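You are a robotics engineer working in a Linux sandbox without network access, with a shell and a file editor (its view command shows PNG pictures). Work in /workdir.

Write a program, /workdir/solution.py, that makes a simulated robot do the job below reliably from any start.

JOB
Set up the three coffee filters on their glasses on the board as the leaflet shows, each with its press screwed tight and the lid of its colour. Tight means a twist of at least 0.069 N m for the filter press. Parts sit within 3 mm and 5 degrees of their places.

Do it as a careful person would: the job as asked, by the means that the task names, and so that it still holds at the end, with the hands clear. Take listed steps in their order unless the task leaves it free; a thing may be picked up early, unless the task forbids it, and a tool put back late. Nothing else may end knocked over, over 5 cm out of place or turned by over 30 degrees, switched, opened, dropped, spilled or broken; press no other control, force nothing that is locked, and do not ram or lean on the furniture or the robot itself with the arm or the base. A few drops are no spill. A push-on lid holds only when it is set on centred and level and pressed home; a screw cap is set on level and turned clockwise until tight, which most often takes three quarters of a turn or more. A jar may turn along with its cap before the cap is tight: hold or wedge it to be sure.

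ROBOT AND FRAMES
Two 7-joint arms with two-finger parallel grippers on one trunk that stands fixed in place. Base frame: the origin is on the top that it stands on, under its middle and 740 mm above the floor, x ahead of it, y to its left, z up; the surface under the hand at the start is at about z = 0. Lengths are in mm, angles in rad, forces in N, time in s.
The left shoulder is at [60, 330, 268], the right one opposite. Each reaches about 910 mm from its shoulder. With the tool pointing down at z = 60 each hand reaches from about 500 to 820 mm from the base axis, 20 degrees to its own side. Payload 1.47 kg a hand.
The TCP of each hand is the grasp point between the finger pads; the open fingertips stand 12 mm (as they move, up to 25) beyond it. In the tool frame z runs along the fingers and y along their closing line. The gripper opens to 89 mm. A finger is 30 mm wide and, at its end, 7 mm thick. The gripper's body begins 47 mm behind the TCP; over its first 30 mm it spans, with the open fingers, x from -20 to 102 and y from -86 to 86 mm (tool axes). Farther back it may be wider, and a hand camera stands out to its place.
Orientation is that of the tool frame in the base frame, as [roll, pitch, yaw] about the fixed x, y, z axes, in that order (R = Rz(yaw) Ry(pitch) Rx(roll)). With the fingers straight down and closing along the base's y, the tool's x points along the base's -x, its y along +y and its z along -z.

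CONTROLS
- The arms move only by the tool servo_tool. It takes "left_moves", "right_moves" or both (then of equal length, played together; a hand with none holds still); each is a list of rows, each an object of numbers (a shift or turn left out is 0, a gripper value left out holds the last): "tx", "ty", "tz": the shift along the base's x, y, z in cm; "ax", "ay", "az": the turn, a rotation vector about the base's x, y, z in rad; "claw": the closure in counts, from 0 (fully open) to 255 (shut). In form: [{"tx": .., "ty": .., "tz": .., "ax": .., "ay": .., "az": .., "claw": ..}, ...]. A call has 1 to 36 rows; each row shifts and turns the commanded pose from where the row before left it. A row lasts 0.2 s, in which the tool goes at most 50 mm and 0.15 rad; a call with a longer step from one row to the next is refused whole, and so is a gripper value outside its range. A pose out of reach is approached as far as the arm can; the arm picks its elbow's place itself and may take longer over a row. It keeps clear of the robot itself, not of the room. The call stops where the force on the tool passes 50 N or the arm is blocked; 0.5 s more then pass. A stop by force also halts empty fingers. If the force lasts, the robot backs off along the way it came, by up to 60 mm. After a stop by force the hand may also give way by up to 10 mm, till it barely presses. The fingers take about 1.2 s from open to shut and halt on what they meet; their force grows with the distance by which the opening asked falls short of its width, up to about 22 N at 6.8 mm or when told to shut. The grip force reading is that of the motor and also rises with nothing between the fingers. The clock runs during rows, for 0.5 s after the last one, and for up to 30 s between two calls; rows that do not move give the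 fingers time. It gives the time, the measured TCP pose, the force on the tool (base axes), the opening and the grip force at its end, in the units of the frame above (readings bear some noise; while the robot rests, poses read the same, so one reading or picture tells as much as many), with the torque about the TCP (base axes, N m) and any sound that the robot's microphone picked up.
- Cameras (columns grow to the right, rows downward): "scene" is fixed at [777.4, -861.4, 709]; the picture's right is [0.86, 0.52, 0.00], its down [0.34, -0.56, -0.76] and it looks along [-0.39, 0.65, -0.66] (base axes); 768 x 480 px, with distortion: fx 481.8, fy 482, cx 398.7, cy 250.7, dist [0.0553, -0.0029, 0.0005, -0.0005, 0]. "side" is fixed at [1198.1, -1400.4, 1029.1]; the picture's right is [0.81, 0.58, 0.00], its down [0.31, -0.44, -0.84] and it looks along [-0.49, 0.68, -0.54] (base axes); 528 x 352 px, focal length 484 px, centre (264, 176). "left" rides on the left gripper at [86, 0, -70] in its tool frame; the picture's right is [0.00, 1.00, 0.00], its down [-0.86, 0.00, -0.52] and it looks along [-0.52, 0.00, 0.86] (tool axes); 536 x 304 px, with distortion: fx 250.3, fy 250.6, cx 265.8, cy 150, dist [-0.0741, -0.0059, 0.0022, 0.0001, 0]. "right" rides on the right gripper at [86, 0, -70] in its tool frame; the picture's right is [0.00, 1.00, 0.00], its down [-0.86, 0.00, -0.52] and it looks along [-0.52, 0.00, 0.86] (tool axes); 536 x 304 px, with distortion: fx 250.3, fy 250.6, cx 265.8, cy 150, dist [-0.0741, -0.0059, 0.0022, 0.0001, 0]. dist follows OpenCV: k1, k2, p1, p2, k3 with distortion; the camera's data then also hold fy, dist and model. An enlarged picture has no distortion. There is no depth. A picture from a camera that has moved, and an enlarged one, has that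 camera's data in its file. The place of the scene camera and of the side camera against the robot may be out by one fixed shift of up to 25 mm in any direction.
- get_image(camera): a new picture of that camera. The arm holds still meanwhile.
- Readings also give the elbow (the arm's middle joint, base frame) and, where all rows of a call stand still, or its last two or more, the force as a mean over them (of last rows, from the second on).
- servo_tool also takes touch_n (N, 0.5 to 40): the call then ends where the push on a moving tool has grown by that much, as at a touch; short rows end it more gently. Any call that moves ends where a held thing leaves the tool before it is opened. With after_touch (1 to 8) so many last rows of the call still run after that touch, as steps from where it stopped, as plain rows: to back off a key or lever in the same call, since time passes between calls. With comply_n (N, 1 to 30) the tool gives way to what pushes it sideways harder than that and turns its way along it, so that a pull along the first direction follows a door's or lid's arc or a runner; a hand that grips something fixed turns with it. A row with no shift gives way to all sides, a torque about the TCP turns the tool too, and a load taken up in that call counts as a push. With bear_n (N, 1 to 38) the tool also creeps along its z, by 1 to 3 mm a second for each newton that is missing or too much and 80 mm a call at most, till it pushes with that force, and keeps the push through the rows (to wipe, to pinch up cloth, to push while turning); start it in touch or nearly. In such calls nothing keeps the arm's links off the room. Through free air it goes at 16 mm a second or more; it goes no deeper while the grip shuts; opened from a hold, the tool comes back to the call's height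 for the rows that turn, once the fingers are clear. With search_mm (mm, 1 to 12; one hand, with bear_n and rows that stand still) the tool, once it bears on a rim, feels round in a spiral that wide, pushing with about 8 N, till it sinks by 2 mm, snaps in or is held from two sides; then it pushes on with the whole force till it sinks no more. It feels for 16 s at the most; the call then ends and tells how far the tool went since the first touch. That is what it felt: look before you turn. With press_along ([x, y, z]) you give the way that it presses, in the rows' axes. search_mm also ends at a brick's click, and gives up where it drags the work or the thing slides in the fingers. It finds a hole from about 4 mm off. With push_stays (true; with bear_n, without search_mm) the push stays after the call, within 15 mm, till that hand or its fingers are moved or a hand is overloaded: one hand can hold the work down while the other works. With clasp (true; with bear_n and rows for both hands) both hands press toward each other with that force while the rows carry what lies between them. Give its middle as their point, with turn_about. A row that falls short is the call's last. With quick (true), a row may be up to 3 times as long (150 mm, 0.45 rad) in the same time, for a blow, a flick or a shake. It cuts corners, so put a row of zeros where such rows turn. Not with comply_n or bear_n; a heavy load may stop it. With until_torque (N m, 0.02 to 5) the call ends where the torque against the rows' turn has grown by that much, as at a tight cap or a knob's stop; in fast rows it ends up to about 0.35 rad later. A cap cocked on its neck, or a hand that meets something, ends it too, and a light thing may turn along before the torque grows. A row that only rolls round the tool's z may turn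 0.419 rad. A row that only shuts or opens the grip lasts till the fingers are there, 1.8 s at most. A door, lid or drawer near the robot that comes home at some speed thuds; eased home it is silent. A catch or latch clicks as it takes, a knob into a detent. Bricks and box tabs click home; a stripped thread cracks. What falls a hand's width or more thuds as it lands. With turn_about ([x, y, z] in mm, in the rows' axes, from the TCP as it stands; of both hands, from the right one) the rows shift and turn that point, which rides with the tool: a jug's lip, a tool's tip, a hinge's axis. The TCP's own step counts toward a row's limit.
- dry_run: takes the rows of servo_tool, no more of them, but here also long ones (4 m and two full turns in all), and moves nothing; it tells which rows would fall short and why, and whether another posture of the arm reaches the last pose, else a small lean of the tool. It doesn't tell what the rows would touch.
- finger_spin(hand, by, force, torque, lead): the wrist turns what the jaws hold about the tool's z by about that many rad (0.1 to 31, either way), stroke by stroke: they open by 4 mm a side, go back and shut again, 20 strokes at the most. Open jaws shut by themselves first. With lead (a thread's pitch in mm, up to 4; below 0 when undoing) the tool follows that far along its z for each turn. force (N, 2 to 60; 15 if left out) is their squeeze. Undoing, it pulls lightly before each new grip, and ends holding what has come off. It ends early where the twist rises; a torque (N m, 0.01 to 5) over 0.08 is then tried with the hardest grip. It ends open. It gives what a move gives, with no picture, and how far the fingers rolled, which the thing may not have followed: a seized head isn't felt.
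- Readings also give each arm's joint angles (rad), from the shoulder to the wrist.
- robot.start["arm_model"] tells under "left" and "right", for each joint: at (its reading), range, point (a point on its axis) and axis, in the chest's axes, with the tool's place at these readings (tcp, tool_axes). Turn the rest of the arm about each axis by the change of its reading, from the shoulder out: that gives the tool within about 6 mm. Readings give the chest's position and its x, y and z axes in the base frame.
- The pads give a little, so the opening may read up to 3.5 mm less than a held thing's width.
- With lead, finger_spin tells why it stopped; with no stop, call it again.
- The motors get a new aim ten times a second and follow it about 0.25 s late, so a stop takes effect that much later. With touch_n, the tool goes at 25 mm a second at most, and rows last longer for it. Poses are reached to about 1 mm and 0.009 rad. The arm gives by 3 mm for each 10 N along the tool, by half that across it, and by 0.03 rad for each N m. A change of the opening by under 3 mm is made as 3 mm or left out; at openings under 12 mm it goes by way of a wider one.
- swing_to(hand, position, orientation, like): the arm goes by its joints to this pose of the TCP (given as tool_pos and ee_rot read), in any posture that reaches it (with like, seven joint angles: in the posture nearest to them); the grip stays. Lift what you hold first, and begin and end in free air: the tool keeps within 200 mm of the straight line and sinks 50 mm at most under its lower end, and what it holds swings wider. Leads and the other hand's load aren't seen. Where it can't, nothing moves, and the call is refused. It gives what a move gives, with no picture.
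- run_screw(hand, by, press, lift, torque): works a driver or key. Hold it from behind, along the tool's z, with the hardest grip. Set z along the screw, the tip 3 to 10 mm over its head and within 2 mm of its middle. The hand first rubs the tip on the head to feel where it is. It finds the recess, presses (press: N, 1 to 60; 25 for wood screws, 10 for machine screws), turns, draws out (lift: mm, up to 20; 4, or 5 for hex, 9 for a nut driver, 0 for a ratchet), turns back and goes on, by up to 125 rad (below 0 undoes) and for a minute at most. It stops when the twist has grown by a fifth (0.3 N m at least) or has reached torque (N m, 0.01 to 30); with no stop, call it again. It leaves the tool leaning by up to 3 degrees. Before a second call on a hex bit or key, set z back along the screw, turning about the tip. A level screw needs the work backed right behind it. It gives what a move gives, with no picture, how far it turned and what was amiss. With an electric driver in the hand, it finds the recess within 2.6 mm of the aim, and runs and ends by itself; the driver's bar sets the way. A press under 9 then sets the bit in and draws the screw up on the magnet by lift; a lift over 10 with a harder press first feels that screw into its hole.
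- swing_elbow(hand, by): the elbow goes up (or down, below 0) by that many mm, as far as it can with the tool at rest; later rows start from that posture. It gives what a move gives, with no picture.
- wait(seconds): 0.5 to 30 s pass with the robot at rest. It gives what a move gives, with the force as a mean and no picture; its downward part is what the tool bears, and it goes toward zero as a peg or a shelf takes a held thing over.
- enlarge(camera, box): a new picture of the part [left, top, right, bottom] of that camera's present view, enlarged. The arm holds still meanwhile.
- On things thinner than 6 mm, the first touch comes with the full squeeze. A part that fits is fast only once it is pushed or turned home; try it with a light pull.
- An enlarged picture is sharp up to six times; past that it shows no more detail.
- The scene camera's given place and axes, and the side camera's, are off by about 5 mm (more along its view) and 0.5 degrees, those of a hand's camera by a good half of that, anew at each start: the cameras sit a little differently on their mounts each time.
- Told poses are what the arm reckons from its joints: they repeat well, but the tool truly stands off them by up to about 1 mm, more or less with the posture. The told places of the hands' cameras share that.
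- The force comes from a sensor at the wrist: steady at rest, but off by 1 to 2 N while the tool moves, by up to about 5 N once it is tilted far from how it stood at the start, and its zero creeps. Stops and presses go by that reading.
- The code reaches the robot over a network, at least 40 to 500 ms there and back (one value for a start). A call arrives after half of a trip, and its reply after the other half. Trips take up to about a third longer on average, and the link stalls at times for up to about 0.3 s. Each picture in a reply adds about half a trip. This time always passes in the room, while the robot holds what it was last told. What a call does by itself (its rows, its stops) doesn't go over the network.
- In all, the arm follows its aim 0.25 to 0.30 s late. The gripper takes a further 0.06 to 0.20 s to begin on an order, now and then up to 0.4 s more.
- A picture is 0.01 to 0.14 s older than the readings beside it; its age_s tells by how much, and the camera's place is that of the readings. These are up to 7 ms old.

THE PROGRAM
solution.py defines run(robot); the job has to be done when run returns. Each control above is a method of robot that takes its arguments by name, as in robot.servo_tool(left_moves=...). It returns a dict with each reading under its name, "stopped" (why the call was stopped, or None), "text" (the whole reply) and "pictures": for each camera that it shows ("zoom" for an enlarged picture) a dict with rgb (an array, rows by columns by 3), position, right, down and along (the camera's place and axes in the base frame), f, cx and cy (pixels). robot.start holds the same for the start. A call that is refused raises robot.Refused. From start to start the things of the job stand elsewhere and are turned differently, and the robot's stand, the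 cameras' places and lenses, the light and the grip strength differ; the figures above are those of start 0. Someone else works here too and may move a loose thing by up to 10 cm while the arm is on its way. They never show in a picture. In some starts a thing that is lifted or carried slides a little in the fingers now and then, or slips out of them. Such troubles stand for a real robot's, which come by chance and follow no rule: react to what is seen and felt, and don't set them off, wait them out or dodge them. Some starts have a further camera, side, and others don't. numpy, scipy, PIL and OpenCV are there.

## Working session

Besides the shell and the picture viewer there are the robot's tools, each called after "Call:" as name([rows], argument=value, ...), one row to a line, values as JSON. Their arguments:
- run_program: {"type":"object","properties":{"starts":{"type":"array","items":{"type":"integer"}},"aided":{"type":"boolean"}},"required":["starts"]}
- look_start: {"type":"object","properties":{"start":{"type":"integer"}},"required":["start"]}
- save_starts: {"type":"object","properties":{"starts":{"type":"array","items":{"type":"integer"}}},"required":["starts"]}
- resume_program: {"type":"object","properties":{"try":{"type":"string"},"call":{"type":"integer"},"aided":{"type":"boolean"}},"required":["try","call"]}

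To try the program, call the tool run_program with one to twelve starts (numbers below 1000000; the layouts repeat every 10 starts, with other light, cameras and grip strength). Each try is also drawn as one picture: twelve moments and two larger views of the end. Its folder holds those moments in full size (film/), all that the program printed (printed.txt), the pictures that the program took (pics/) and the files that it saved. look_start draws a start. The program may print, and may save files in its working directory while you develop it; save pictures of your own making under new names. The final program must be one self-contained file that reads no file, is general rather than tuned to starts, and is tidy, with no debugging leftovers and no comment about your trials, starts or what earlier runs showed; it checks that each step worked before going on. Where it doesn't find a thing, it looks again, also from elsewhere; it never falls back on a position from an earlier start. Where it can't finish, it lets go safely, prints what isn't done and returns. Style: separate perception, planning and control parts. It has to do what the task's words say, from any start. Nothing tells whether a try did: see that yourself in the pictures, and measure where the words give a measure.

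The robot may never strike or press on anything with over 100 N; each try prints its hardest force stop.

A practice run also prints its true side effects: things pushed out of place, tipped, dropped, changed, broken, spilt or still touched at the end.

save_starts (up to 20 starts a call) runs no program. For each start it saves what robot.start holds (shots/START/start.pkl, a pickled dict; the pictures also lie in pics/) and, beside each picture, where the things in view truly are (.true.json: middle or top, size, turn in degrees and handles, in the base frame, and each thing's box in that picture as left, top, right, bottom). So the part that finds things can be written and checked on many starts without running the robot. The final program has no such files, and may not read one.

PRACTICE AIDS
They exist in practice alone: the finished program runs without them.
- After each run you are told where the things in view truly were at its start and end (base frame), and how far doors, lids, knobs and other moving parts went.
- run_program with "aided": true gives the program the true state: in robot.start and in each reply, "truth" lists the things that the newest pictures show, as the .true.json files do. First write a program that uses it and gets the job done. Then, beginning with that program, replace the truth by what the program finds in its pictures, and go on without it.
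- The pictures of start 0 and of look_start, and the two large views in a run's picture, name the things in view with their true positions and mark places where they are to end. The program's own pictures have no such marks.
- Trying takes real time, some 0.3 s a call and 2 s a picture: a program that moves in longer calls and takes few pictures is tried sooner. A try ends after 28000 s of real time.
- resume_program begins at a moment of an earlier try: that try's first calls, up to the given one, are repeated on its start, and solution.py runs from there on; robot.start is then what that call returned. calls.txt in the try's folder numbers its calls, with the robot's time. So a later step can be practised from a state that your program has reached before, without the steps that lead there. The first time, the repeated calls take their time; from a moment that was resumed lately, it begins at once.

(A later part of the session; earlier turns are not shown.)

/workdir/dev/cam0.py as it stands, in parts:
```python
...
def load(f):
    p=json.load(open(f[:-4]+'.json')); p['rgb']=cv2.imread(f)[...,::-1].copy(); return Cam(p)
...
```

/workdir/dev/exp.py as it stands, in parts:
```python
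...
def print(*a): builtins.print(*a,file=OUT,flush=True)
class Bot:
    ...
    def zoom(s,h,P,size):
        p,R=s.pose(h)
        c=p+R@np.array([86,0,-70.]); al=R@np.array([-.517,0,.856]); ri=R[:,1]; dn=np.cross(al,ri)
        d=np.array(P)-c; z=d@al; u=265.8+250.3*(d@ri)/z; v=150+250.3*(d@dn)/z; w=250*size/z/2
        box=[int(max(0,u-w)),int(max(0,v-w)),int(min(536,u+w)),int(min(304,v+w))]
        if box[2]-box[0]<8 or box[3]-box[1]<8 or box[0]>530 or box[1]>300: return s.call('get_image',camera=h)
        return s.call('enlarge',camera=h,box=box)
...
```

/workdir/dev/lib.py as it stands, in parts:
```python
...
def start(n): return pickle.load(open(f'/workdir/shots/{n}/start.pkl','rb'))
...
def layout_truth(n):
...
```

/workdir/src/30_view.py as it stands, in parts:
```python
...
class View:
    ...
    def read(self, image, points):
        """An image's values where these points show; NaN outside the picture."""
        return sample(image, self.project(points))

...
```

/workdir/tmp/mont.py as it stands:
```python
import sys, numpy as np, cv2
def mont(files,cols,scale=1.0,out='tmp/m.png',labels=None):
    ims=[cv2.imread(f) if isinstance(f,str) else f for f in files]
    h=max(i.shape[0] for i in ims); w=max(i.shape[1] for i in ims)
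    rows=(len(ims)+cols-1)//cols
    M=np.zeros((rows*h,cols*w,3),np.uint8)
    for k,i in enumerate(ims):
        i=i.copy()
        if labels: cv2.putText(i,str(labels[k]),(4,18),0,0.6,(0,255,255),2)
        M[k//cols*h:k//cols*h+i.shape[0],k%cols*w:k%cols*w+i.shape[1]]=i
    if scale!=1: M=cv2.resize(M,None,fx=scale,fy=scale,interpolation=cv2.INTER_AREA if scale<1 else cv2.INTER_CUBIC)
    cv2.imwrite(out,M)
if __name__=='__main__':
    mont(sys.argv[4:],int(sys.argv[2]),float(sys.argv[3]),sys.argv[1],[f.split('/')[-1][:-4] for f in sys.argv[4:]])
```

```bash
cd /workdir && cat dev/lib.py dev/dry.py dev/exp.py; ls runs; cat solution.py | head -150
```

```text
import sys,glob,json,pickle,time,os
for f in sorted(glob.glob('/workdir/src/*.py')): exec(compile(open(f).read(),f,'exec'))
sys.path.insert(0,'/workdir/dev'); sys.path.insert(0,'/workdir/tmp')
from layouts import truth
from mont import mont
np.set_printoptions(precision=2,suppress=True,linewidth=200)
def start(n): return pickle.load(open(f'/workdir/shots/{n}/start.pkl','rb'))
def loadview(f):
    p=json.load(open(f[:-4]+'.json')); p['rgb']=cv2.imread(f)[...,::-1].copy(); return View(p)
SH={'glass':GLASS,'cup':CUP,'press':PRESS,'lid':LID}
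def as_thing(t):
    w=t['name'].split(); sh=SH.get(w[-1])
    return sh and Thing(sh,w[0] if w[0] in COLOURS else 'pale',np.array([*t['centre'][:2],t['foot_top_z'][0]],float))
def true_world(T,table,air):
    w=World(table,air,mapped=True)
    for t in T:
        c=np.array(t['centre'])*[1,1,0]; y=np.radians(t['yaw'])
        if t['name']=='leaflet': w.leaflet=Leaflet(c-96*heading(y+np.pi/2),y)
        elif t['name']=='serving board': w.stations=[Station([Thing(RING,'gold',c+UP*20+k*90*heading(y))],col) for k,col in zip((-1,0,1),COLOURS)]
        else: w.loose.append(as_thing(t))
    return w
def layout_truth(n):
    T={}
    for m in (n%10,n%10+10):
        for t in truth(m): T[(t['name'],tuple(np.round(np.array(t['centre'])/1)))]=t
    out=[]
    for t in T.values():
        if not any(u['name']==t['name'] and np.linalg.norm(np.subtract(u['centre'],t['centre']))<10 for u in out): out.append(t)
    return out
exec(open('dev/lib.py').read())
def dry(n):
    st=start(n); arms={h:Arm(st['arm_model'][h],np.array([0,0,268.])) for h in HANDS}
    table=table_outline([View(p) for m in(n,n+10) for p in start(m)['pictures'].values()])
    w=true_world(layout_truth(n),table,np.zeros((1,3))); P=Planner(w,arms)
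    q={h:np.array(st[h+'_joint angles']) for h in HANDS}
    rests={h:P.rest(h,q[h]) for h in HANDS}; q=dict(rests); busy='left'
    print('layout',n,len(w.loose),{h:arms[h].pose(rests[h])[0].round() for h in HANDS})
    for shape in STEPS:
        while True:
            todo=[s for s in w.stations if not s.holds(shape)]
            if not todo: break
            parts=sorted([p for p in w.loose if p.shape is shape],key=lambda p:-min(np.linalg.norm(p.foot-a.shoulder) for a in arms.values()))
            moves=[(p,s) for s in todo for p in parts if p.colour in('pale',s.colour)]
            t=time.time(); r=P.transfer(moves,q,rests,busy)
            if not r: print('   FAIL',shape.name,[p.foot for p in parts]); [s.stack.append(Thing(shape,'',s.seat(shape))) for s in todo]; w.loose=[p for p in w.loose if p not in parts]; break
            pick,s=r; t1=time.time()-t; side=pick.side; oq=rests[other(side)]; r0=1
            if side!=busy: r0=P.space(busy,q[side]).route(q[busy],oq); q[busy]=oq; busy=side
            r1=P.space(side,oq,open_gap(shape)).route(q[side],pick.posture)
            pos,ax=pick.hold.tool_pose(pick.part.foot,pick.yaw); sp=P.space(side,oq,shape.width,without=[pick.part])
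            q1,_=sp.slide(pick.posture[None],pos-arms[side].pose(pick.posture)[0]); q1,_=sp.slide(q1,UNSEAT*UP+pick.lift); q1=q1[0]
            w.loose.remove(pick.part)
            pl=P.place(side,q1,oq,pick.hold,s.seat(shape),s.stack)
            r2=P.space(side,oq,shape.width,pick.hold).route(q1,pl.posture)
            pos,ax=pick.hold.tool_pose(s.seat(shape),pl.yaw)
            q[side]=sp.slide(pl.posture[None],pos+UP*60-arms[side].pose(pl.posture)[0])[0][0]
            s.stack.append(replace(pick.part,foot=s.seat(shape)))
            print('  %-10s %s %-5s tilt %3.0f merit %5.1f %5.1f lift %s routes %s  t %.1f %.1f'%(pick.part,pick.part.foot[:2],side,np.degrees(pick.hold.tilt),pick.merit,pl.merit,'up' if pick.lift[2]>69 else 'ax',[r if r in(None,1) else len(r) for r in(r0,r1,r2)],t1,time.time()-t),end='')
            if shape is PRESS:
                tr=P.turning(side,q[side],oq,s); print('  stroke',tr and (round(tr[2],1),tr[0]),end='')
            print(flush=True)
for n in map(int,sys.argv[1:]): dry(n)
import time, pickle
np.set_printoptions(precision=2, suppress=True, linewidth=200)
import builtins
OUT=open('out.txt','w')
def print(*a): builtins.print(*a,file=OUT,flush=True)
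class Bot:
    def __init__(s,robot):
        s.r=robot; s.st=dict(robot.start); s.log=[]
        s.model=robot.start.get('arm_model') or ARM_MODEL
        s.arms={h:Arm(s.model[h],np.array([0,0,268.])) for h in HANDS}
        s.T=TRUTH0 if 'TRUTH0' in globals() else robot.start['truth']; s.extra=[]; s.load={h:None for h in HANDS}
    def pose(s,h): return np.array(s.st[h+'_tool_pos'],float), Rotation.from_euler('xyz',s.st[h+'_ee_rot']).as_matrix()
    def q(s,h): return np.array(s.st[h+'_joint angles'])
    def call(s,name,**k):
        r=getattr(s.r,name)(**k); s.st.update(r)
        s.log.append((name,k,{a:b for a,b in r.items() if a!='pictures'})); return r
    def show(s,tag,h,r):
        print(len(s.log),tag,h,'p',s.st[h+'_tool_pos'],'F',s.st[h+'_ft_force'],'T',s.st[h+'_wrist_torque'],'gap',s.st[h+'_finger_gap'],s.st[h+'_grip_force'],'t',s.st['time_s'],r['stopped'] or '',[l for l in r['text'].split('\n') if not l.startswith(('left','right','chest','time_s'))])
    def space(s,h):
        B=list(MAST)+[half_space(np.zeros(3),UP)]+s.extra
        for t in s.T:
            c=np.array(t['centre']); y=np.radians(t['yaw'])
            if t['name']=='leaflet':
                back=heading(np.array(y+np.pi/2)); B.append(intersection(box(c,y,np.array([212,98,135])),half_space(c*[1,1,0]-98*back,-back*.883+UP*.469)))
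            elif t['name']=='serving board': B.append(box(c,y,np.array([150,50,14])))
            else: B.append(upright_cylinder(c,t['size'][0]/2,t['size'][2]))
        o=HANDS[h=='left']; (L,lr),(H,hr)=s.arms[o].spheres(s.q(o)[None],hand_spheres(88.9))
        C=np.vstack([L[0],H[0][:5],s.pose(o)[0]]); r=np.r_[lr,hr[:5],55]
        B.append(lambda p:(np.linalg.norm(p[...,None,:]-C,axis=-1)-r).min(-1)); B.append(upright_cylinder(s.arms[o].shoulder,64,335))
        return Space(s.arms[h],B,s.st[h+'_finger_gap'],s.load[h])
    def goto(s,h,p,yaw=None,tilt=0):
        a=s.arms[h]; p=np.array(p,float)
        if yaw is None: yaw=np.arctan2(*(p-a.shoulder)[1::-1])
        R=tool_axes(yaw,tilt); sp=s.space(h); sw=np.array([0,.5,-.5,1,-1])
        q,ok=a.solve(np.tile(p,(5,1)),np.tile(R,(5,1,1)),sw); c=np.where(ok,np.minimum(sp.clearance(q),30)-3*abs(sw),-99); q=q[c.argmax()]
        assert c.max()>0,(c,ok)
        path=sp.route(s.q(h),q); assert path is not None
        for w in path:
            P,Q=a.pose(w) if w is not path[-1] else (p,R)
            r=s.call('swing_to',hand=h,position=P.tolist(),orientation=Rotation.from_matrix(Q).as_euler('xyz').tolist(),like=w.tolist())
        s.show('goto %s n=%d'%(p,len(path)),h,r); return R
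    def look(s,h,P,dist,yaws,tilt):
        for yaw in yaws:
            R=tool_axes(yaw,tilt); p=np.array(P)-dist*R@np.array([-.517,0,.856])-R@CAMERA_IN_TOOL
            try: return s.goto(h,p,yaw,tilt)
            except AssertionError as e: print('no look',yaw,e)
    def move(s,h,p,R=None,step=30,claw=None,**k):
        p0,R0=s.pose(h); d=np.array(p,float)-p0; w=np.zeros(3) if R is None else turn_between(R0,R)
        n=int(max(1,np.ceil(np.linalg.norm(d)/step),np.ceil(np.linalg.norm(w)/.13)))
        row=dict(tx=d[0]/n/10,ty=d[1]/n/10,tz=d[2]/n/10,ax=w[0]/n,ay=w[1]/n,az=w[2]/n)
        r=s.call('servo_tool',**{h+'_moves':[row]*n},**k); s.show('move %s'%np.array(p),h,r); return r
    def gap(s,h,g):
        r=s.call('servo_tool',**{h+'_moves':[dict(claw=int(round(255*(1-g/88.9))))]}); s.show('gap %g'%g,h,r); return r
    def zoom(s,h,P,size):
        p,R=s.pose(h)
        c=p+R@np.array([86,0,-70.]); al=R@np.array([-.517,0,.856]); ri=R[:,1]; dn=np.cross(al,ri)
        d=np.array(P)-c; z=d@al; u=265.8+250.3*(d@ri)/z; v=150+250.3*(d@dn)/z; w=250*size/z/2
        box=[int(max(0,u-w)),int(max(0,v-w)),int(min(536,u+w)),int(min(304,v+w))]
        if box[2]-box[0]<8 or box[3]-box[1]<8 or box[0]>530 or box[1]>300: return s.call('get_image',camera=h)
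        return s.call('enlarge',camera=h,box=box)
    def truth(s):
        for t in s.st.get('truth',[]): print('   ',{k:v for k,v in t.items() if k not in('size',)})
    def save(s): pickle.dump(s.log,open('log.pkl','wb'))
002_start3
003_start3
004_start3
005_start3
006_start3
007_start3
008_start3
009_start3
010_start3
011_start3
012_start3
013_start3
014_start3
015_start3
016_start3
017_start3
"""Sets up three coffee filters on their glasses on the serving board.

The file has four parts: the shapes of the things, perception (pictures to places),
planning (places to postures and routes) and control (postures to robot calls).
The job at the end ties them together. Lengths are in mm, angles in rad.
"""
import heapq
from dataclasses import dataclass, field, replace

import cv2
import numpy as np
from scipy import ndimage
from scipy.optimize import least_squares
from scipy.spatial.transform import Rotation

HANDS = ("left", "right")
UP = np.array([0.0, 0.0, 1.0])


def turn(rotvec):
    return Rotation.from_rotvec(rotvec).as_matrix()


def turn_between(start, end):
    """The rotation vector, in base axes, that takes one orientation to another."""
    return Rotation.from_matrix(end @ np.swapaxes(start, -1, -2)).as_rotvec()


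def unit(v):
    v = np.asarray(v, float)
    return v / np.linalg.norm(v, axis=-1, keepdims=True)


def heading(yaw):
    return np.stack([np.cos(yaw), np.sin(yaw), np.zeros_like(yaw, dtype=float)], -1)


def wrap(angle):
    return (angle + np.pi) % (2 * np.pi) - np.pi


def tool_axes(yaw, tilt):
    """Fingers down, camera toward yaw; tilt leans the fingertips toward the camera's side."""
    yaw, tilt = np.broadcast_arrays(np.asarray(yaw, float), np.asarray(tilt, float))
    ahead, c, s = heading(yaw), np.cos(tilt)[..., None], np.sin(tilt)[..., None]
    return np.stack([c * ahead + s * UP, np.cross(ahead, UP), s * ahead - c * UP], -1)


# ======================================================================================
# Planning: kinematics, obstacles, routes
# ======================================================================================

FULL_GAP = 88.9
CAMERA_IN_TOOL = np.array([86.0, 0.0, -70.0])


def fingertip_reach(gap):
    """How far the fingertips stand beyond the TCP at this opening."""
    return np.sqrt(55.0 ** 2 - (gap / 2 - 9.0) ** 2) - 29.9


def hand_spheres(gap):
    """Spheres (x, y, z, radius) that cover the hand, in the tool frame."""
    tip, half = fingertip_reach(gap), gap / 2
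    spheres = [(0, 0, -175, 46), (86, 0, -70, 22), (66, 0, -98, 15), (46, 0, -124, 15), (-42, 0, -104, 26)]
    for side in (-1, 1):
        for x in (-11, 0, 11):
            spheres += [(x, side * (half + 3.5), tip - 5, 5), (x, side * (half + 4), tip - 15, 6),
                        (x, side * (half + 6), tip - 27, 7)]
        spheres += [(0, side * (half + 12), tip - 42, 15), (0, side * (half + 26), tip - 60, 16),
                    (0, side * (half / 2 + 31), tip / 2 - 76, 16), (0, side * 18, -68, 22),
                    (0, side * 26, -100, 40), (0, side * 16, -132, 42)]
    return np.array(spheres, float)


class Arm:
    """Batched kinematics of one arm, from the model that the robot gives."""

    def __init__(self, model, chest):
        self.lower, self.upper = np.array(model["range"], float).T
        self.points = np.array(model["point"], float) + chest
        self.axes = unit(model["axis"])
        self.tcp = np.array(model["tcp"], float) + chest
        self.tool = Rotation.from_matrix(np.array(model["tool_axes"], float).T).as_matrix()
        self.points, self.axes, self.tcp, self.tool = (
            x[0] for x in self._chain(-np.array([model["at"]], float)))
        self.shoulder = self.points[0]
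        self.sense = np.sign(self.axes[0, 2])

    def _chain(self, q):
        rot, shift = np.broadcast_to(np.eye(3), (len(q), 3, 3)), np.zeros((len(q), 3))
        points, axes = [], []
        for point, axis, angle in zip(self.points, self.axes, q.T):
            points.append(rot @ point + shift)
            axes.append(rot @ axis)
            cross = np.cross(np.eye(3), axis)
            rot = rot @ (np.eye(3) + np.sin(angle)[:, None, None] * cross
                         + (1 - np.cos(angle))[:, None, None] * (cross @ cross))
            shift = points[-1] - rot @ point
        return np.stack(points, 1), np.stack(axes, 1), rot @ self.tcp + shift, rot @ self.tool

    def pose(self, q):
        _, _, position, axes = self._chain(np.atleast_2d(q))
        return (position, axes) if np.ndim(q) == 2 else (position[0], axes[0])

    def jacobian(self, q):
        """Tool speed by joint speed, in metres and rad, with the tool's pose."""
        points, axes, position, tool = self._chain(q)
        columns = np.concatenate([np.cross(axes, position[:, None] - points) / 1000, axes], 2)
        return columns.transpose(0, 2, 1), position, tool

    def follow(self, q, position, axes, steps=4, weights=np.ones(7)):
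        """The least joint motion to these poses, as the servo makes it, and whether it gets there."""
        for _ in range(steps):
            jac, at, tool = self.jacobian(q)
            miss = np.concatenate([(position - at) / 1000, turn_between(tool, axes)], 1)
            weighted = (jac * weights).transpose(0, 2, 1)
            damping = (1e-6 + 0.02 * np.sum(miss ** 2, 1))[:, None, None] * np.eye(6)
            step = (weighted @ np.linalg.solve(jac @ weighted + damping, miss[..., None]))[..., 0]
            q = q + step / np.maximum(1, np.abs(step).max(1, keepdims=True) / 0.4)
        at, tool = self.pose(q)
        there = (np.linalg.norm(position - at, axis=1) < 1) & (np.linalg.norm(turn_between(tool, axes), axis=1) < 0.01)
        return q, there

    def solve(self, position, axes, swivel=0.0):
        """Elbow-up postures for these poses; swivel is the upper arm's twist."""
        position, axes = np.atleast_2d(position), np.reshape(axes, (-1, 3, 3))
        flange = position - 247 * axes[:, :, 2] - self.shoulder
        bearing = np.arctan2(flange[:, 1], flange[:, 0])
        ahead = heading(bearing)
        lean = np.arctan2(np.sum(axes[:, :, 2] * ahead, 1), -axes[:, 2, 2])
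        out = np.hypot(flange[:, 0], flange[:, 1]) - 76 * np.cos(lean)
        up = flange[:, 2] - 76 * np.sin(lean)
        upper, fore = 297.7, 351.2
        span = np.clip(np.hypot(out, up), 140, 645)
        bend = np.arccos((span ** 2 - upper ** 2 - fore ** 2) / (2 * upper * fore))
        q = np.zeros((len(position), 7))
        q[:, 2] = swivel
        q[:, 0] = self.sense * bearing - 0.8 * q[:, 2]
        q[:, 1] = np.arctan2(out, up) - np.arctan2(fore * np.sin(bend), upper + fore * np.cos(bend)) - 0.177
        q[:, 3] = bend + 0.4
        q[:, 5] = np.pi - lean - q[:, 1] - q[:, 3]
        side = np.cross(ahead, UP)
        q[:, 6] = self.sense * np.arctan2(np.sum(axes[:, :, 1] * ahead, 1), np.sum(axes[:, :, 1] * side, 1)) * -1
        q, _ = self.follow(q, position, axes, 8, np.array([1, 1, 0.01, 1, 1, 1, 1]))
        q, there = self.follow(q, position, axes, 6)
        q[:, 6] = wrap(q[:, 6])
        return q, there & self.within_limits(q)

    def within_limits(self, q):
```

View /workdir/start0/pics/000_scene.png

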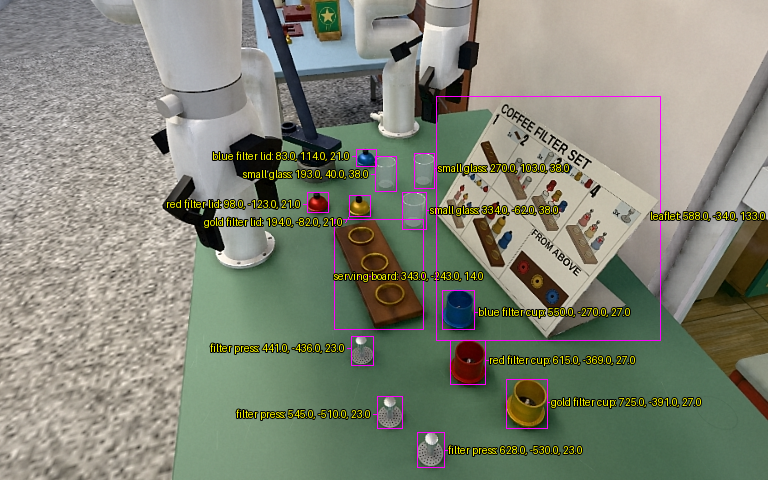

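```bash
cd /workdir && for r in runs/*; do echo $r $(ls $r/pics/*.png 2>/dev/null | wc -l) $(ls $r/pics/*.true.json 2>/dev/null | wc -l); done; ls runs/00[2-5]_start3/pics | head -80; cat dev/layouts.py; python3 -c "
exec(open('dev/lib.py').read())
for n in range(10):
    T=layout_truth(n)
    print(n,[(t['name'].replace('filter ','').replace('small ','').replace('serving ',''),*np.round(t['centre'][:2]).astype(int).tolist())+((round(t['yaw']),) if t['name'] in('leaflet','serving board') else ()) for t in T])
"
```

```text
runs/002_start3 12 0
runs/003_start3 4 0
runs/004_start3 15 0
runs/005_start3 13 0
runs/006_start3 6 0
runs/007_start3 7 0
runs/008_start3 31 0
runs/009_start3 24 0
runs/010_start3 17 0
runs/011_start3 14 0
runs/012_start3 8 0
runs/013_start3 8 0
runs/014_start3 23 0
runs/015_start3 11 0
runs/016_start3 1 0
runs/017_start3 19 0
runs/002_start3/pics:
000_left.json
000_left.png
000_right.json
000_right.png
000_scene.json
000_scene.png
000_side.json
000_side.png
001_zoom.json
001_zoom.png
002_zoom.json
002_zoom.png
003_zoom.json
003_zoom.png
004_zoom.json
004_zoom.png
005_zoom.json
005_zoom.png
006_zoom.json
006_zoom.png
007_zoom.json
007_zoom.png
008_zoom.json
008_zoom.png

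runs/003_start3/pics:
000_left.json
000_left.png
000_right.json
000_right.png
000_scene.json
000_scene.png
000_side.json
000_side.png

runs/004_start3/pics:
000_left.json
000_left.png
000_right.json
000_right.png
000_scene.json
000_scene.png
000_side.json
000_side.png
009_zoom.json
009_zoom.png
010_left.json
010_left.png
014_zoom.json
014_zoom.png
016_zoom.json
016_zoom.png
020_zoom.json
020_zoom.png
022_zoom.json
022_zoom.png
024_zoom.json
024_zoom.png
026_zoom.json
026_zoom.png
033_zoom.json
033_zoom.png
034_zoom.json
034_zoom.png
035_zoom.json
035_zoom.png

runs/005_start3/pics:
000_left.json
000_left.png
000_right.json
000_right.png
000_scene.json
000_scene.png
000_side.json
000_side.png
029_left.json
029_left.png
032_left.json
import json,glob,pickle,numpy as np,cv2
def truth(n):
    T={}
    for f in sorted(glob.glob(f'shots/{n}/pics/*.true.json')):
        d=json.load(open(f))
        L=d if isinstance(d,list) else d.get('things',d)
        for t in L:
            T[(t['name'],tuple(np.round(t['centre'])))]=t
    return list(T.values())
if __name__=='__main__':
    ims=[]
    for n in range(10):
        T=truth(n); im=np.full((480,380,3),255,np.uint8); s=.3
        P=lambda p:(int((p[0]+200)*s),int((800-p[1])*s))
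        for t in T:
            c=np.array(t['centre']); y=np.radians(t['yaw'])
            if t['name'] in('leaflet','serving board'):
                h=np.array(t['size'][:2])/2; R=np.array([[np.cos(y),-np.sin(y)],[np.sin(y),np.cos(y)]])
                pts=[P(c[:2]+R@(h*k)) for k in([1,1],[1,-1],[-1,-1],[-1,1])]
                cv2.polylines(im,[np.array(pts)],True,(0,0,0) if t['name']=='leaflet' else (0,60,140),1)
            else:
                col=(0,0,255) if 'red' in t['name'] else (255,0,0) if 'blue' in t['name'] else (0,180,220) if 'gold' in t['name'] else (120,120,120) if 'press' in t['name'] else (0,160,0)
                cv2.circle(im,P(c),int(t['size'][0]/2*s),col,-1 if 'lid' in t['name'] else 2)
        for c,r in(((60,330),64),((60,-330),64),((0,0),50)): cv2.circle(im,P(c),int(r*s),(0,0,0),-1)
        cv2.putText(im,str(n),(5,20),0,.7,(0,0,0),2); cv2.rectangle(im,(0,0),(379,479),(0,0,0),1); ims.append(im)
        print(n,len(T),[(t['name'],t['centre'],t['yaw']) for t in T if t['name'] in('leaflet','serving board')])
    cv2.imwrite('tmp/lay.png',np.vstack([np.hstack(ims[:5]),np.hstack(ims[5:])]))
0 [('board', 343, -243, -39), ('glass', 334, -62), ('red cup', 615, -369), ('red lid', 98, -123), ('glass', 193, 40), ('gold cup', 725, -391), ('gold lid', 194, -82), ('glass', 270, 103), ('blue cup', 550, -270), ('blue lid', 83, 114), ('press', 441, -436), ('press', 545, -510), ('press', 628, -530), ('leaflet', 588, -34, -34)]
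1 [('board', 401, 47, 173), ('glass', 556, -150), ('red cup', 96, -85), ('red lid', 626, -58), ('glass', 684, -164), ('gold cup', -24, -125), ('gold lid', 647, 70), ('glass', 809, -166), ('blue cup', 261, -132), ('blue lid', 769, 29), ('press', 173, 74), ('press', 113, -1), ('press', 89, 69), ('leaflet', 515, -332, -178)]
2 [('board', 383, -20, -180), ('glass', 604, -128), ('red cup', 140, -189), ('red lid', 661, 105), ('glass', 709, -105), ('gold cup', 5, -155), ('gold lid', 667, -1), ('glass', 798, -125), ('blue cup', 129, -86), ('blue lid', 815, 63), ('press', 178, 2), ('press', 146, 122), ('press', 17, 117), ('leaflet', 507, -324, -165)]
3 [('board', 454, 25, 174), ('glass', 606, -102), ('red cup', 219, -132), ('red lid', 763, 179), ('glass', 712, -56), ('gold cup', 97, -76), ('gold lid', 703, 47), ('glass', 857, -19), ('blue cup', 346, -146), ('blue lid', 833, 76), ('press', 237, -26), ('press', 245, 68), ('press', 25, 133), ('leaflet', 500, -335, -180)]
4 [('board', 382, 43, -175), ('glass', 607, -169), ('red cup', 137, -159), ('red lid', 735, 99), ('glass', 698, -180), ('gold cup', 26, -129), ('gold lid', 625, -11), ('glass', 726, -84), ('blue cup', 285, -92), ('blue lid', 751, -2), ('press', 165, 1), ('press', 83, -27), ('press', 70, 126), ('leaflet', 387, -338, -174)]
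5 [('board', 396, -35, -155), ('glass', 612, -95), ('red cup', 178, -162), ('red lid', 741, 103), ('glass', 712, -62), ('gold cup', 14, -208), ('gold lid', 495, 140), ('glass', 812, -84), ('blue cup', 181, -54), ('blue lid', 828, 71), ('press', 200, 62), ('press', 97, -7), ('press', -3, -110), ('leaflet', 439, -325, -178)]
6 [('board', 292, 297, -150), ('glass', 492, 388), ('red cup', 112, 27), ('red lid', 355, 525), ('glass', 617, 372), ('gold cup', 121, -113), ('gold lid', 436, 447), ('glass', 650, 497), ('blue cup', 214, 59), ('blue lid', 582, 590), ('press', 136, 160), ('press', 22, 160), ('press', 79, -49), ('leaflet', 436, 61, -135)]
7 [('board', 359, 198, -134), ('glass', 550, 303), ('red cup', 219, -84), ('red lid', 485, 472), ('glass', 613, 367), ('gold cup', 102, -153), ('gold lid', 320, 372), ('glass', 757, 384), ('blue cup', 255, 0), ('blue lid', 631, 487), ('press', 154, 118), ('press', 182, 41), ('leaflet', 576, 49, -146), ('press', 136, -12)]
8 [('board', 381, 206, -156), ('glass', 571, 308), ('red cup', 191, -62), ('red lid', 498, 514), ('glass', 621, 383), ('gold cup', 144, -145), ('gold lid', 507, 394), ('glass', 716, 449), ('blue cup', 369, -54), ('blue lid', 605, 511), ('press', 171, 115), ('press', 120, 61), ('press', 46, -98), ('leaflet', 647, 63, -132)]
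9 [('board', 332, -185, -82), ('glass', 459, -69), ('red cup', 433, -512), ('red lid', 172, 123), ('glass', 468, 104), ('gold cup', 457, -595), ('gold lid', 195, -75), ('glass', 490, 196), ('blue cup', 457, -425), ('blue lid', 314, 229), ('press', 340, -439), ('press', 169, -502), ('press', 301, -530), ('leaflet', 636, -188, -87)]
```

```bash
cd /workdir && python3 tmp/mont.py tmp/a.png 3 1 $(for n in 0 1 2 3 4 5; do echo shots/$n/pics/000_left.png shots/$n/pics/000_right.png; done) ; ls shots/0/pics; cat shots/0/pics/000_left.json; cat shots/0/pics/000_left.true.json | head -60
```

```text
000_left.json
000_left.png
000_left.true.json
000_right.json
000_right.png
000_right.true.json
000_scene.json
000_scene.png
000_scene.true.json
000_side.json
000_side.png
000_side.true.json
{"position": [300.3, -59.0, 378.9], "right": [0.0011, 1.0, 0.0018], "down": [0.8556, -0.0019, 0.5177], "along": [0.5177, 0.0009, -0.8556], "f": 250.3, "cx": 265.8, "cy": 150.0, "fy": 250.6, "dist": [-0.0741, -0.0059, 0.0022, 0.0001, 0], "model": "radial", "age_s": 0.022}{"time_s": 0.0, "things": [{"name": "serving board", "centre": [343.0, -243.0, 14.0], "size": [300.0, 100.0, 28.0], "yaw": -39.0, "tilt": 0, "foot_top_z": [0.0, 28.0], "box": [68, -56, 225, 135]}, {"name": "small glass", "centre": [334.0, -62.0, 38.0], "size": [54.0, 54.0, 75.0], "yaw": -46.0, "tilt": 0, "foot_top_z": [0.0, 75.0], "box": [240, 9, 287, 59]}, {"name": "red filter cup", "centre": [615.0, -369.0, 27.0], "size": [60.0, 60.0, 54.0], "yaw": -44.0, "tilt": 0, "foot_top_z": [0.0, 54.0], "box": [84, 177, 126, 215]}, {"name": "red filter lid", "centre": [98.0, -123.0, 21.0], "size": [52.0, 52.0, 41.0], "yaw": -18.0, "tilt": 0, "foot_top_z": [0.0, 41.0]}, {"name": "small glass", "centre": [193.0, 40.0, 38.0], "size": [54.0, 54.0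, 75.0], "yaw": -50.0, "tilt": 0, "foot_top_z": [0.0, 75.0]}, {"name": "gold filter cup", "centre": [725.0, -391.0, 27.0], "size": [60.0, 60.0, 54.0], "yaw": -50.0, "tilt": 0, "foot_top_z": [0.0, 54.0], "box": [95, 217, 125, 251]}, {"name": "gold filter lid", "centre": [194.0, -82.0, 21.0], "size": [52.0, 52.0, 41.0], "yaw": -32.0, "tilt": 0, "foot_top_z": [0.0, 41.0]}, {"name": "small glass", "centre": [270.0, 103.0, 38.0], "size": [54.0, 54.0, 75.0], "yaw": -34.0, "tilt": 0, "foot_top_z": [0.0, 75.0], "box": [371, -53, 447, 6]}, {"name": "blue filter cup", "centre": [550.0, -270.0, 27.0], "size": [60.0, 60.0, 54.0], "yaw": -38.0, "tilt": 0, "foot_top_z": [0.0, 54.0], "box": [125, 147, 167, 189]}, {"name": "blue filter lid", "centre": [83.0, 114.0, 21.0], "size": [52.0, 52.0, 41.0], "yaw": -40.0, "tilt": 0, "foot_top_z": [0.0, 41.0]}, {"name": "filter press", "centre": [441.0, -436.0, 23.0], "size": [40.0, 40.0, 46.0], "yaw": -26.0, "tilt": 0, "foot_top_z": [0.0, 46.0], "box": [23, 94, 58, 122]}, {"name": "filter press", "centre": [545.0, -510.0, 23.0], "size": [40.0, 40.0, 46.0], "yaw": -36.0, "tilt": 0, "foot_top_z": [0.0, 46.0], "box": [15, 148, 45, 175]}, {"name": "filter press", "centre": [628.0, -530.0, 23.0], "size": [40.0, 40.0, 46.0], "yaw": -14.0, "tilt": 0, "foot_top_z": [0.0, 46.0], "box": [26, 182, 55, 209]}, {"name": "leaflet", "centre": [588.0, -34.0, 133.0], "size": [420.0, 193.0, 265.0], "yaw": -34.0, "tilt": 0, "foot_top_z": [0.0, 265.0], "box": [187, 51, 509, 339]}]}
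```

View /workdir/tmp/a.png

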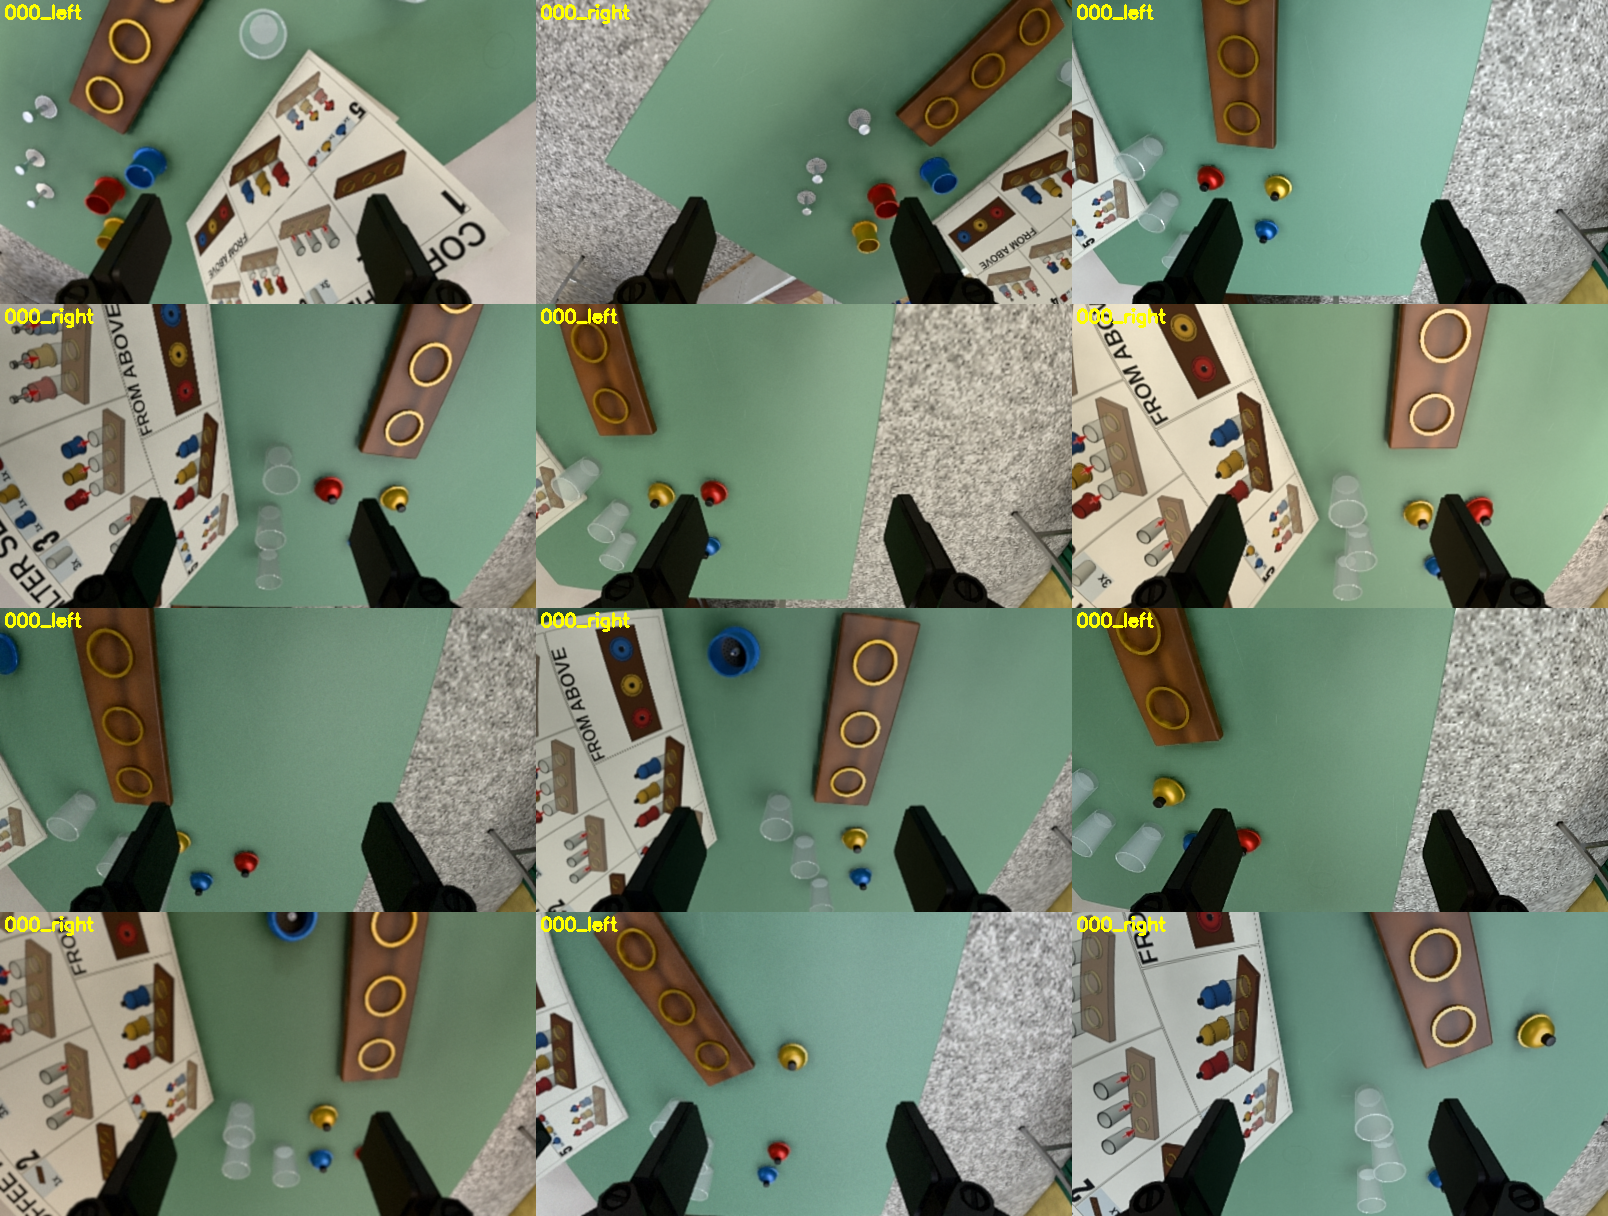

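```bash
cd /workdir && (python3 dev/dry.py 2 3 > tmp/d1.txt & python3 dev/dry.py 4 5 > tmp/d2.txt; wait); cat tmp/d1.txt tmp/d2.txt; python3 - <<'E'
import glob,json,cv2
for f in sorted(glob.glob('/workdir/runs/00[2458]*/pics/*zoom.png'))[:14]:
    j=json.load(open(f[:-4]+'.json')); print(f[-30:],cv2.imread(f).shape,j['f'],j['cx'],j['cy'])
E
python3 -c "
import pickle
s=pickle.load(open('/workdir/shots/0/start.pkl','rb')); print(s.keys()); print(s['arm_model']['left']['range'])"
```

```text
layout 2 12 {'left': array([442., 269., 299.]), 'right': array([ 294., -195.,  480.])}
  glass      [ 798. -125.] right tilt  15 merit  20.5  21.0 lift up routes [1, 1, 2]  t 0.2 0.5
  glass      [ 709. -105.] right tilt   0 merit  21.3  21.0 lift up routes [1, 1, 1]  t 0.3 0.4
  glass      [ 604. -128.] right tilt   0 merit  21.6  21.3 lift up routes [1, 1, 2]  t 0.3 0.6
  red cup    [ 140. -189.] left  tilt   0 merit  21.1  21.2 lift up routes [1, 4, None]  t 0.2 1.4
  gold cup   [   5. -155.] left  tilt   0 merit  19.0  21.0 lift up routes [1, None, 3]  t 0.2 0.9
  blue cup   [129. -86.] right tilt   0 merit  19.9  21.4 lift up routes [1, 1, 2]  t 0.6 0.8
  press      [178.   2.] right tilt   0 merit  21.7  21.4 lift up routes [1, 2, 2]  t 0.3 0.6  stroke (np.float64(4.6), array([ 0.64,  0.16,  0.  ,  1.86,  0.  ,  1.12, -1.81]))
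  press      [146. 122.] right tilt   0 merit  21.2  21.3 lift up routes [1, 1, 2]  t 0.3 0.5  stroke (np.float64(4.6), array([ 0.76, -0.07, -0.  ,  2.13,  0.  ,  1.08, -1.89]))
  press      [ 17. 117.] right tilt   0 merit  18.5  20.9 lift up routes [1, 2, 2]  t 0.2 0.5  stroke (np.float64(4.6), array([ 0.93, -0.27, -0.  ,  2.33,  0.  ,  1.08, -1.93]))
  red lid    [661. 105.] left  tilt   0 merit  20.7  21.4 lift up routes [1, 1, 1]  t 0.3 0.4
  gold lid   [667.  -1.] left  tilt   0 merit  21.3  20.1 lift up routes [1, 1, 2]  t 0.3 0.6
  blue lid   [815.  63.] left  tilt  30 merit  21.2  20.8 lift up routes [1, 2, 2]  t 0.2 0.5
layout 3 12 {'left': array([-201.,  260.,  480.]), 'right': array([130., -69., 480.])}
  glass      [857. -19.] right tilt  42 merit  20.2  21.0 lift up routes [1, 1, 1]  t 0.3 0.4
  glass      [712. -56.] right tilt   0 merit  21.0  21.2 lift up routes [1, 2, 2]  t 0.3 0.6
  glass      [ 606. -102.] right tilt   0 merit  21.6  21.5 lift up routes [1, 2, 2]  t 0.3 0.6
  red cup    [ 219. -132.] right tilt   0 merit  19.5  20.7 lift up routes [1, 1, 1]  t 0.2 0.4
  gold cup   [ 97. -76.] right tilt  15 merit  19.5  21.0 lift up routes [1, 3, None]  t 0.4 1.0
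  blue cup   [ 346. -146.] right tilt   0 merit  21.5  21.5 lift up routes [1, 2, 1]  t 0.3 0.5
  press      [237. -26.] right tilt   0 merit  21.6  21.3 lift up routes [1, 2, 2]  t 0.3 0.6  stroke (np.float64(4.6), array([ 0.62,  0.43, -0.  ,  1.48, -0.  ,  1.23, -1.64]))
  press      [245.  68.] right tilt   0 merit  21.4  21.6 lift up routes [1, 2, 2]  t 0.3 0.6  stroke (np.float64(4.6), array([ 0.73,  0.2 , -0.  ,  1.8 , -0.  ,  1.14, -1.93]))
  press      [ 25. 133.] right tilt   0 merit  19.0  21.0 lift up routes [1, 2, 2]  t 0.2 0.5  stroke (np.float64(4.6), array([ 0.87,  0.02, -0.  ,  2.03, -0.  ,  1.09, -1.98]))
  red lid    [763. 179.] left  tilt  15 merit  20.4  21.3 lift up routes [1, None, 2]  t 0.3 0.6
  gold lid   [703.  47.] left  tilt   0 merit  21.2  21.1 lift up routes [1, 1, 2]  t 0.3 0.5
  blue lid   [833.  76.] left  tilt  30 merit  21.1  20.6 lift up routes [1, 2, 1]  t 0.2 0.5
layout 4 12 {'left': array([-201.,  260.,  480.]), 'right': array([ 321., -260.,  480.])}
  glass      [726. -84.] right tilt  15 merit  20.7  21.3 lift up routes [1, 1, 1]  t 0.4 0.6
  glass      [ 698. -180.] right tilt   0 merit  21.4  21.3 lift up routes [1, 1, 2]  t 0.3 0.5
  glass      [ 607. -169.] right tilt   0 merit  21.4  21.2 lift up routes [1, 1, 2]  t 0.3 0.5
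  red cup    [ 137. -159.] left  tilt   0 merit  20.9  21.1 lift up routes [1, None, 1]  t 0.3 0.9
  gold cup   [  26. -129.] left  tilt   0 merit  18.9  21.0 lift up routes [1, 3, 2]  t 0.2 0.5
  blue cup   [285. -92.] left  tilt   0 merit  21.6  21.4 lift up routes [1, 2, 2]  t 0.3 0.6
  press      [165.   1.] left  tilt   0 merit  21.6  21.3 lift up routes [1, 2, 2]  t 0.3 0.6  stroke (np.float64(4.6), array([ 0.6 ,  0.1 ,  0.  ,  1.94, -0.  ,  1.11,  1.85]))
  press      [ 70. 126.] right tilt   0 merit  20.6  21.3 lift up routes [2, 1, 2]  t 2.9 3.2  stroke (np.float64(4.6), array([ 0.86,  0.08, -0.  ,  1.96,  0.  ,  1.1 , -2.  ]))
  press      [ 83. -27.] right tilt -30 merit  11.8  21.7 lift ax routes [1, 2, 2]  t 2.6 2.9  stroke (np.float64(4.6), array([ 1.  , -0.12, -0.  ,  2.18,  0.  ,  1.08, -1.85]))
  red lid    [735.  99.] left  tilt  15 merit  20.4  21.1 lift up routes [1, None, 1]  t 0.5 0.9
  gold lid   [625. -11.] left  tilt   0 merit  21.2  21.1 lift up routes [1, 1, 2]  t 0.3 0.5
  blue lid   [751.  -2.] left  tilt  15 merit  20.9  20.7 lift up routes [1, 1, 2]  t 0.2 0.4
layout 5 12 {'left': array([-174.,  195.,  480.]), 'right': array([-201., -260.,  480.])}
  glass      [812. -84.] right tilt  30 merit  19.4  21.3 lift up routes [1, None, 2]  t 0.4 0.9
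  glass      [712. -62.] right tilt   0 merit  21.4  20.8 lift up routes [1, 1, 1]  t 0.3 0.5
  glass      [612. -95.] right tilt   0 merit  21.5  20.2 lift up routes [1, 1, 1]  t 0.3 0.5
  red cup    [ 178. -162.] left  tilt   0 merit  20.9  21.2 lift up routes [None, 3, 2]  t 0.3 1.2
  gold cup   [  14. -208.] left  tilt -15 merit  19.1  21.1 lift up routes [1, 2, 2]  t 0.5 0.9
  blue cup   [181. -54.] left  tilt   0 merit  21.6  21.7 lift up routes [1, 2, 1]  t 0.3 0.5
  press      [97. -7.] left  tilt  30 merit  16.1  21.2 lift ax routes [1, 2, 1]  t 1.9 2.2  stroke (np.float64(4.6), array([ 0.66,  0.2 , -0.  ,  1.8 , -0.  ,  1.14,  1.92]))
  press      [200.  62.] left  tilt   0 merit  21.5  21.5 lift up routes [1, 1, 1]  t 0.3 0.4  stroke (np.float64(4.6), array([ 0.83,  0.09, -0.  ,  1.94, -0.  ,  1.11,  1.88]))
  press      [  -3. -110.] left  tilt  15 merit  20.0  21.5 lift up routes [1, 2, 2]  t 0.4 0.7  stroke (np.float64(4.6), array([ 1.01,  0.03, -0.  ,  2.02, -0.  ,  1.09,  1.87]))
  red lid    [741. 103.] left  tilt  15 merit  21.3  21.3 lift up routes [1, 1, 1]  t 0.2 0.4
  gold lid   [495. 140.] left  tilt   0 merit  21.7  21.6 lift up routes [1, 2, 2]  t 0.3 0.6
  blue lid   [828.  71.] left  tilt  30 merit  21.1  21.0 lift up routes [1, 1, 2]  t 0.2 0.5
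s/002_start3/pics/001_zoom.png (480, 768, 3) 962.1 668.3 397.7
s/002_start3/pics/002_zoom.png (480, 768, 3) 1999.0 1388.7 652.1
s/002_start3/pics/003_zoom.png (480, 768, 3) 1991.8 977.3 789.8
s/002_start3/pics/004_zoom.png (480, 768, 3) 2143.8 1369.3 298.1
s/002_start3/pics/005_zoom.png (480, 768, 3) 2136.8 1004.1 519.5
s/002_start3/pics/006_zoom.png (480, 768, 3) 1774.1 334.0 548.7
s/002_start3/pics/007_zoom.png (480, 768, 3) 1114.7 572.7 59.3
s/002_start3/pics/008_zoom.png (480, 768, 3) 1845.5 459.5 258.2
s/004_start3/pics/009_zoom.png (306, 536, 3) 603.1 266.1 163.2
s/004_start3/pics/014_zoom.png (306, 536, 3) 504.2 413.0 167.6
s/004_start3/pics/016_zoom.png (306, 536, 3) 731.3 311.8 111.9
s/004_start3/pics/020_zoom.png (306, 536, 3) 574.9 443.7 368.2
s/004_start3/pics/022_zoom.png (306, 536, 3) 671.4 423.7 161.9
s/004_start3/pics/024_zoom.png (306, 536, 3) 587.6 230.3 367.2
dict_keys(['stopped', 'text', 'time_s', 'left_tool_pos', 'left_ee_rot', 'left_ft_force', 'left_wrist_torque', 'left_finger_gap', 'left_grip_force', 'left_joint angles', 'left_elbow', 'right_tool_pos', 'right_ee_rot', 'right_ft_force', 'right_wrist_torque', 'right_finger_gap', 'right_grip_force', 'right_joint angles', 'right_elbow', 'chest position', 'chest axes', 'pictures', 'arm_model'])
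[[-3.05433, 3.05433], [-2.02458, 2.05949], [-3.05433, 3.05433], [-0.05236, 3.15905], [-3.05433, 3.05433], [-1.65806, 3.10669], [-3.05433, 3.05433]]
```

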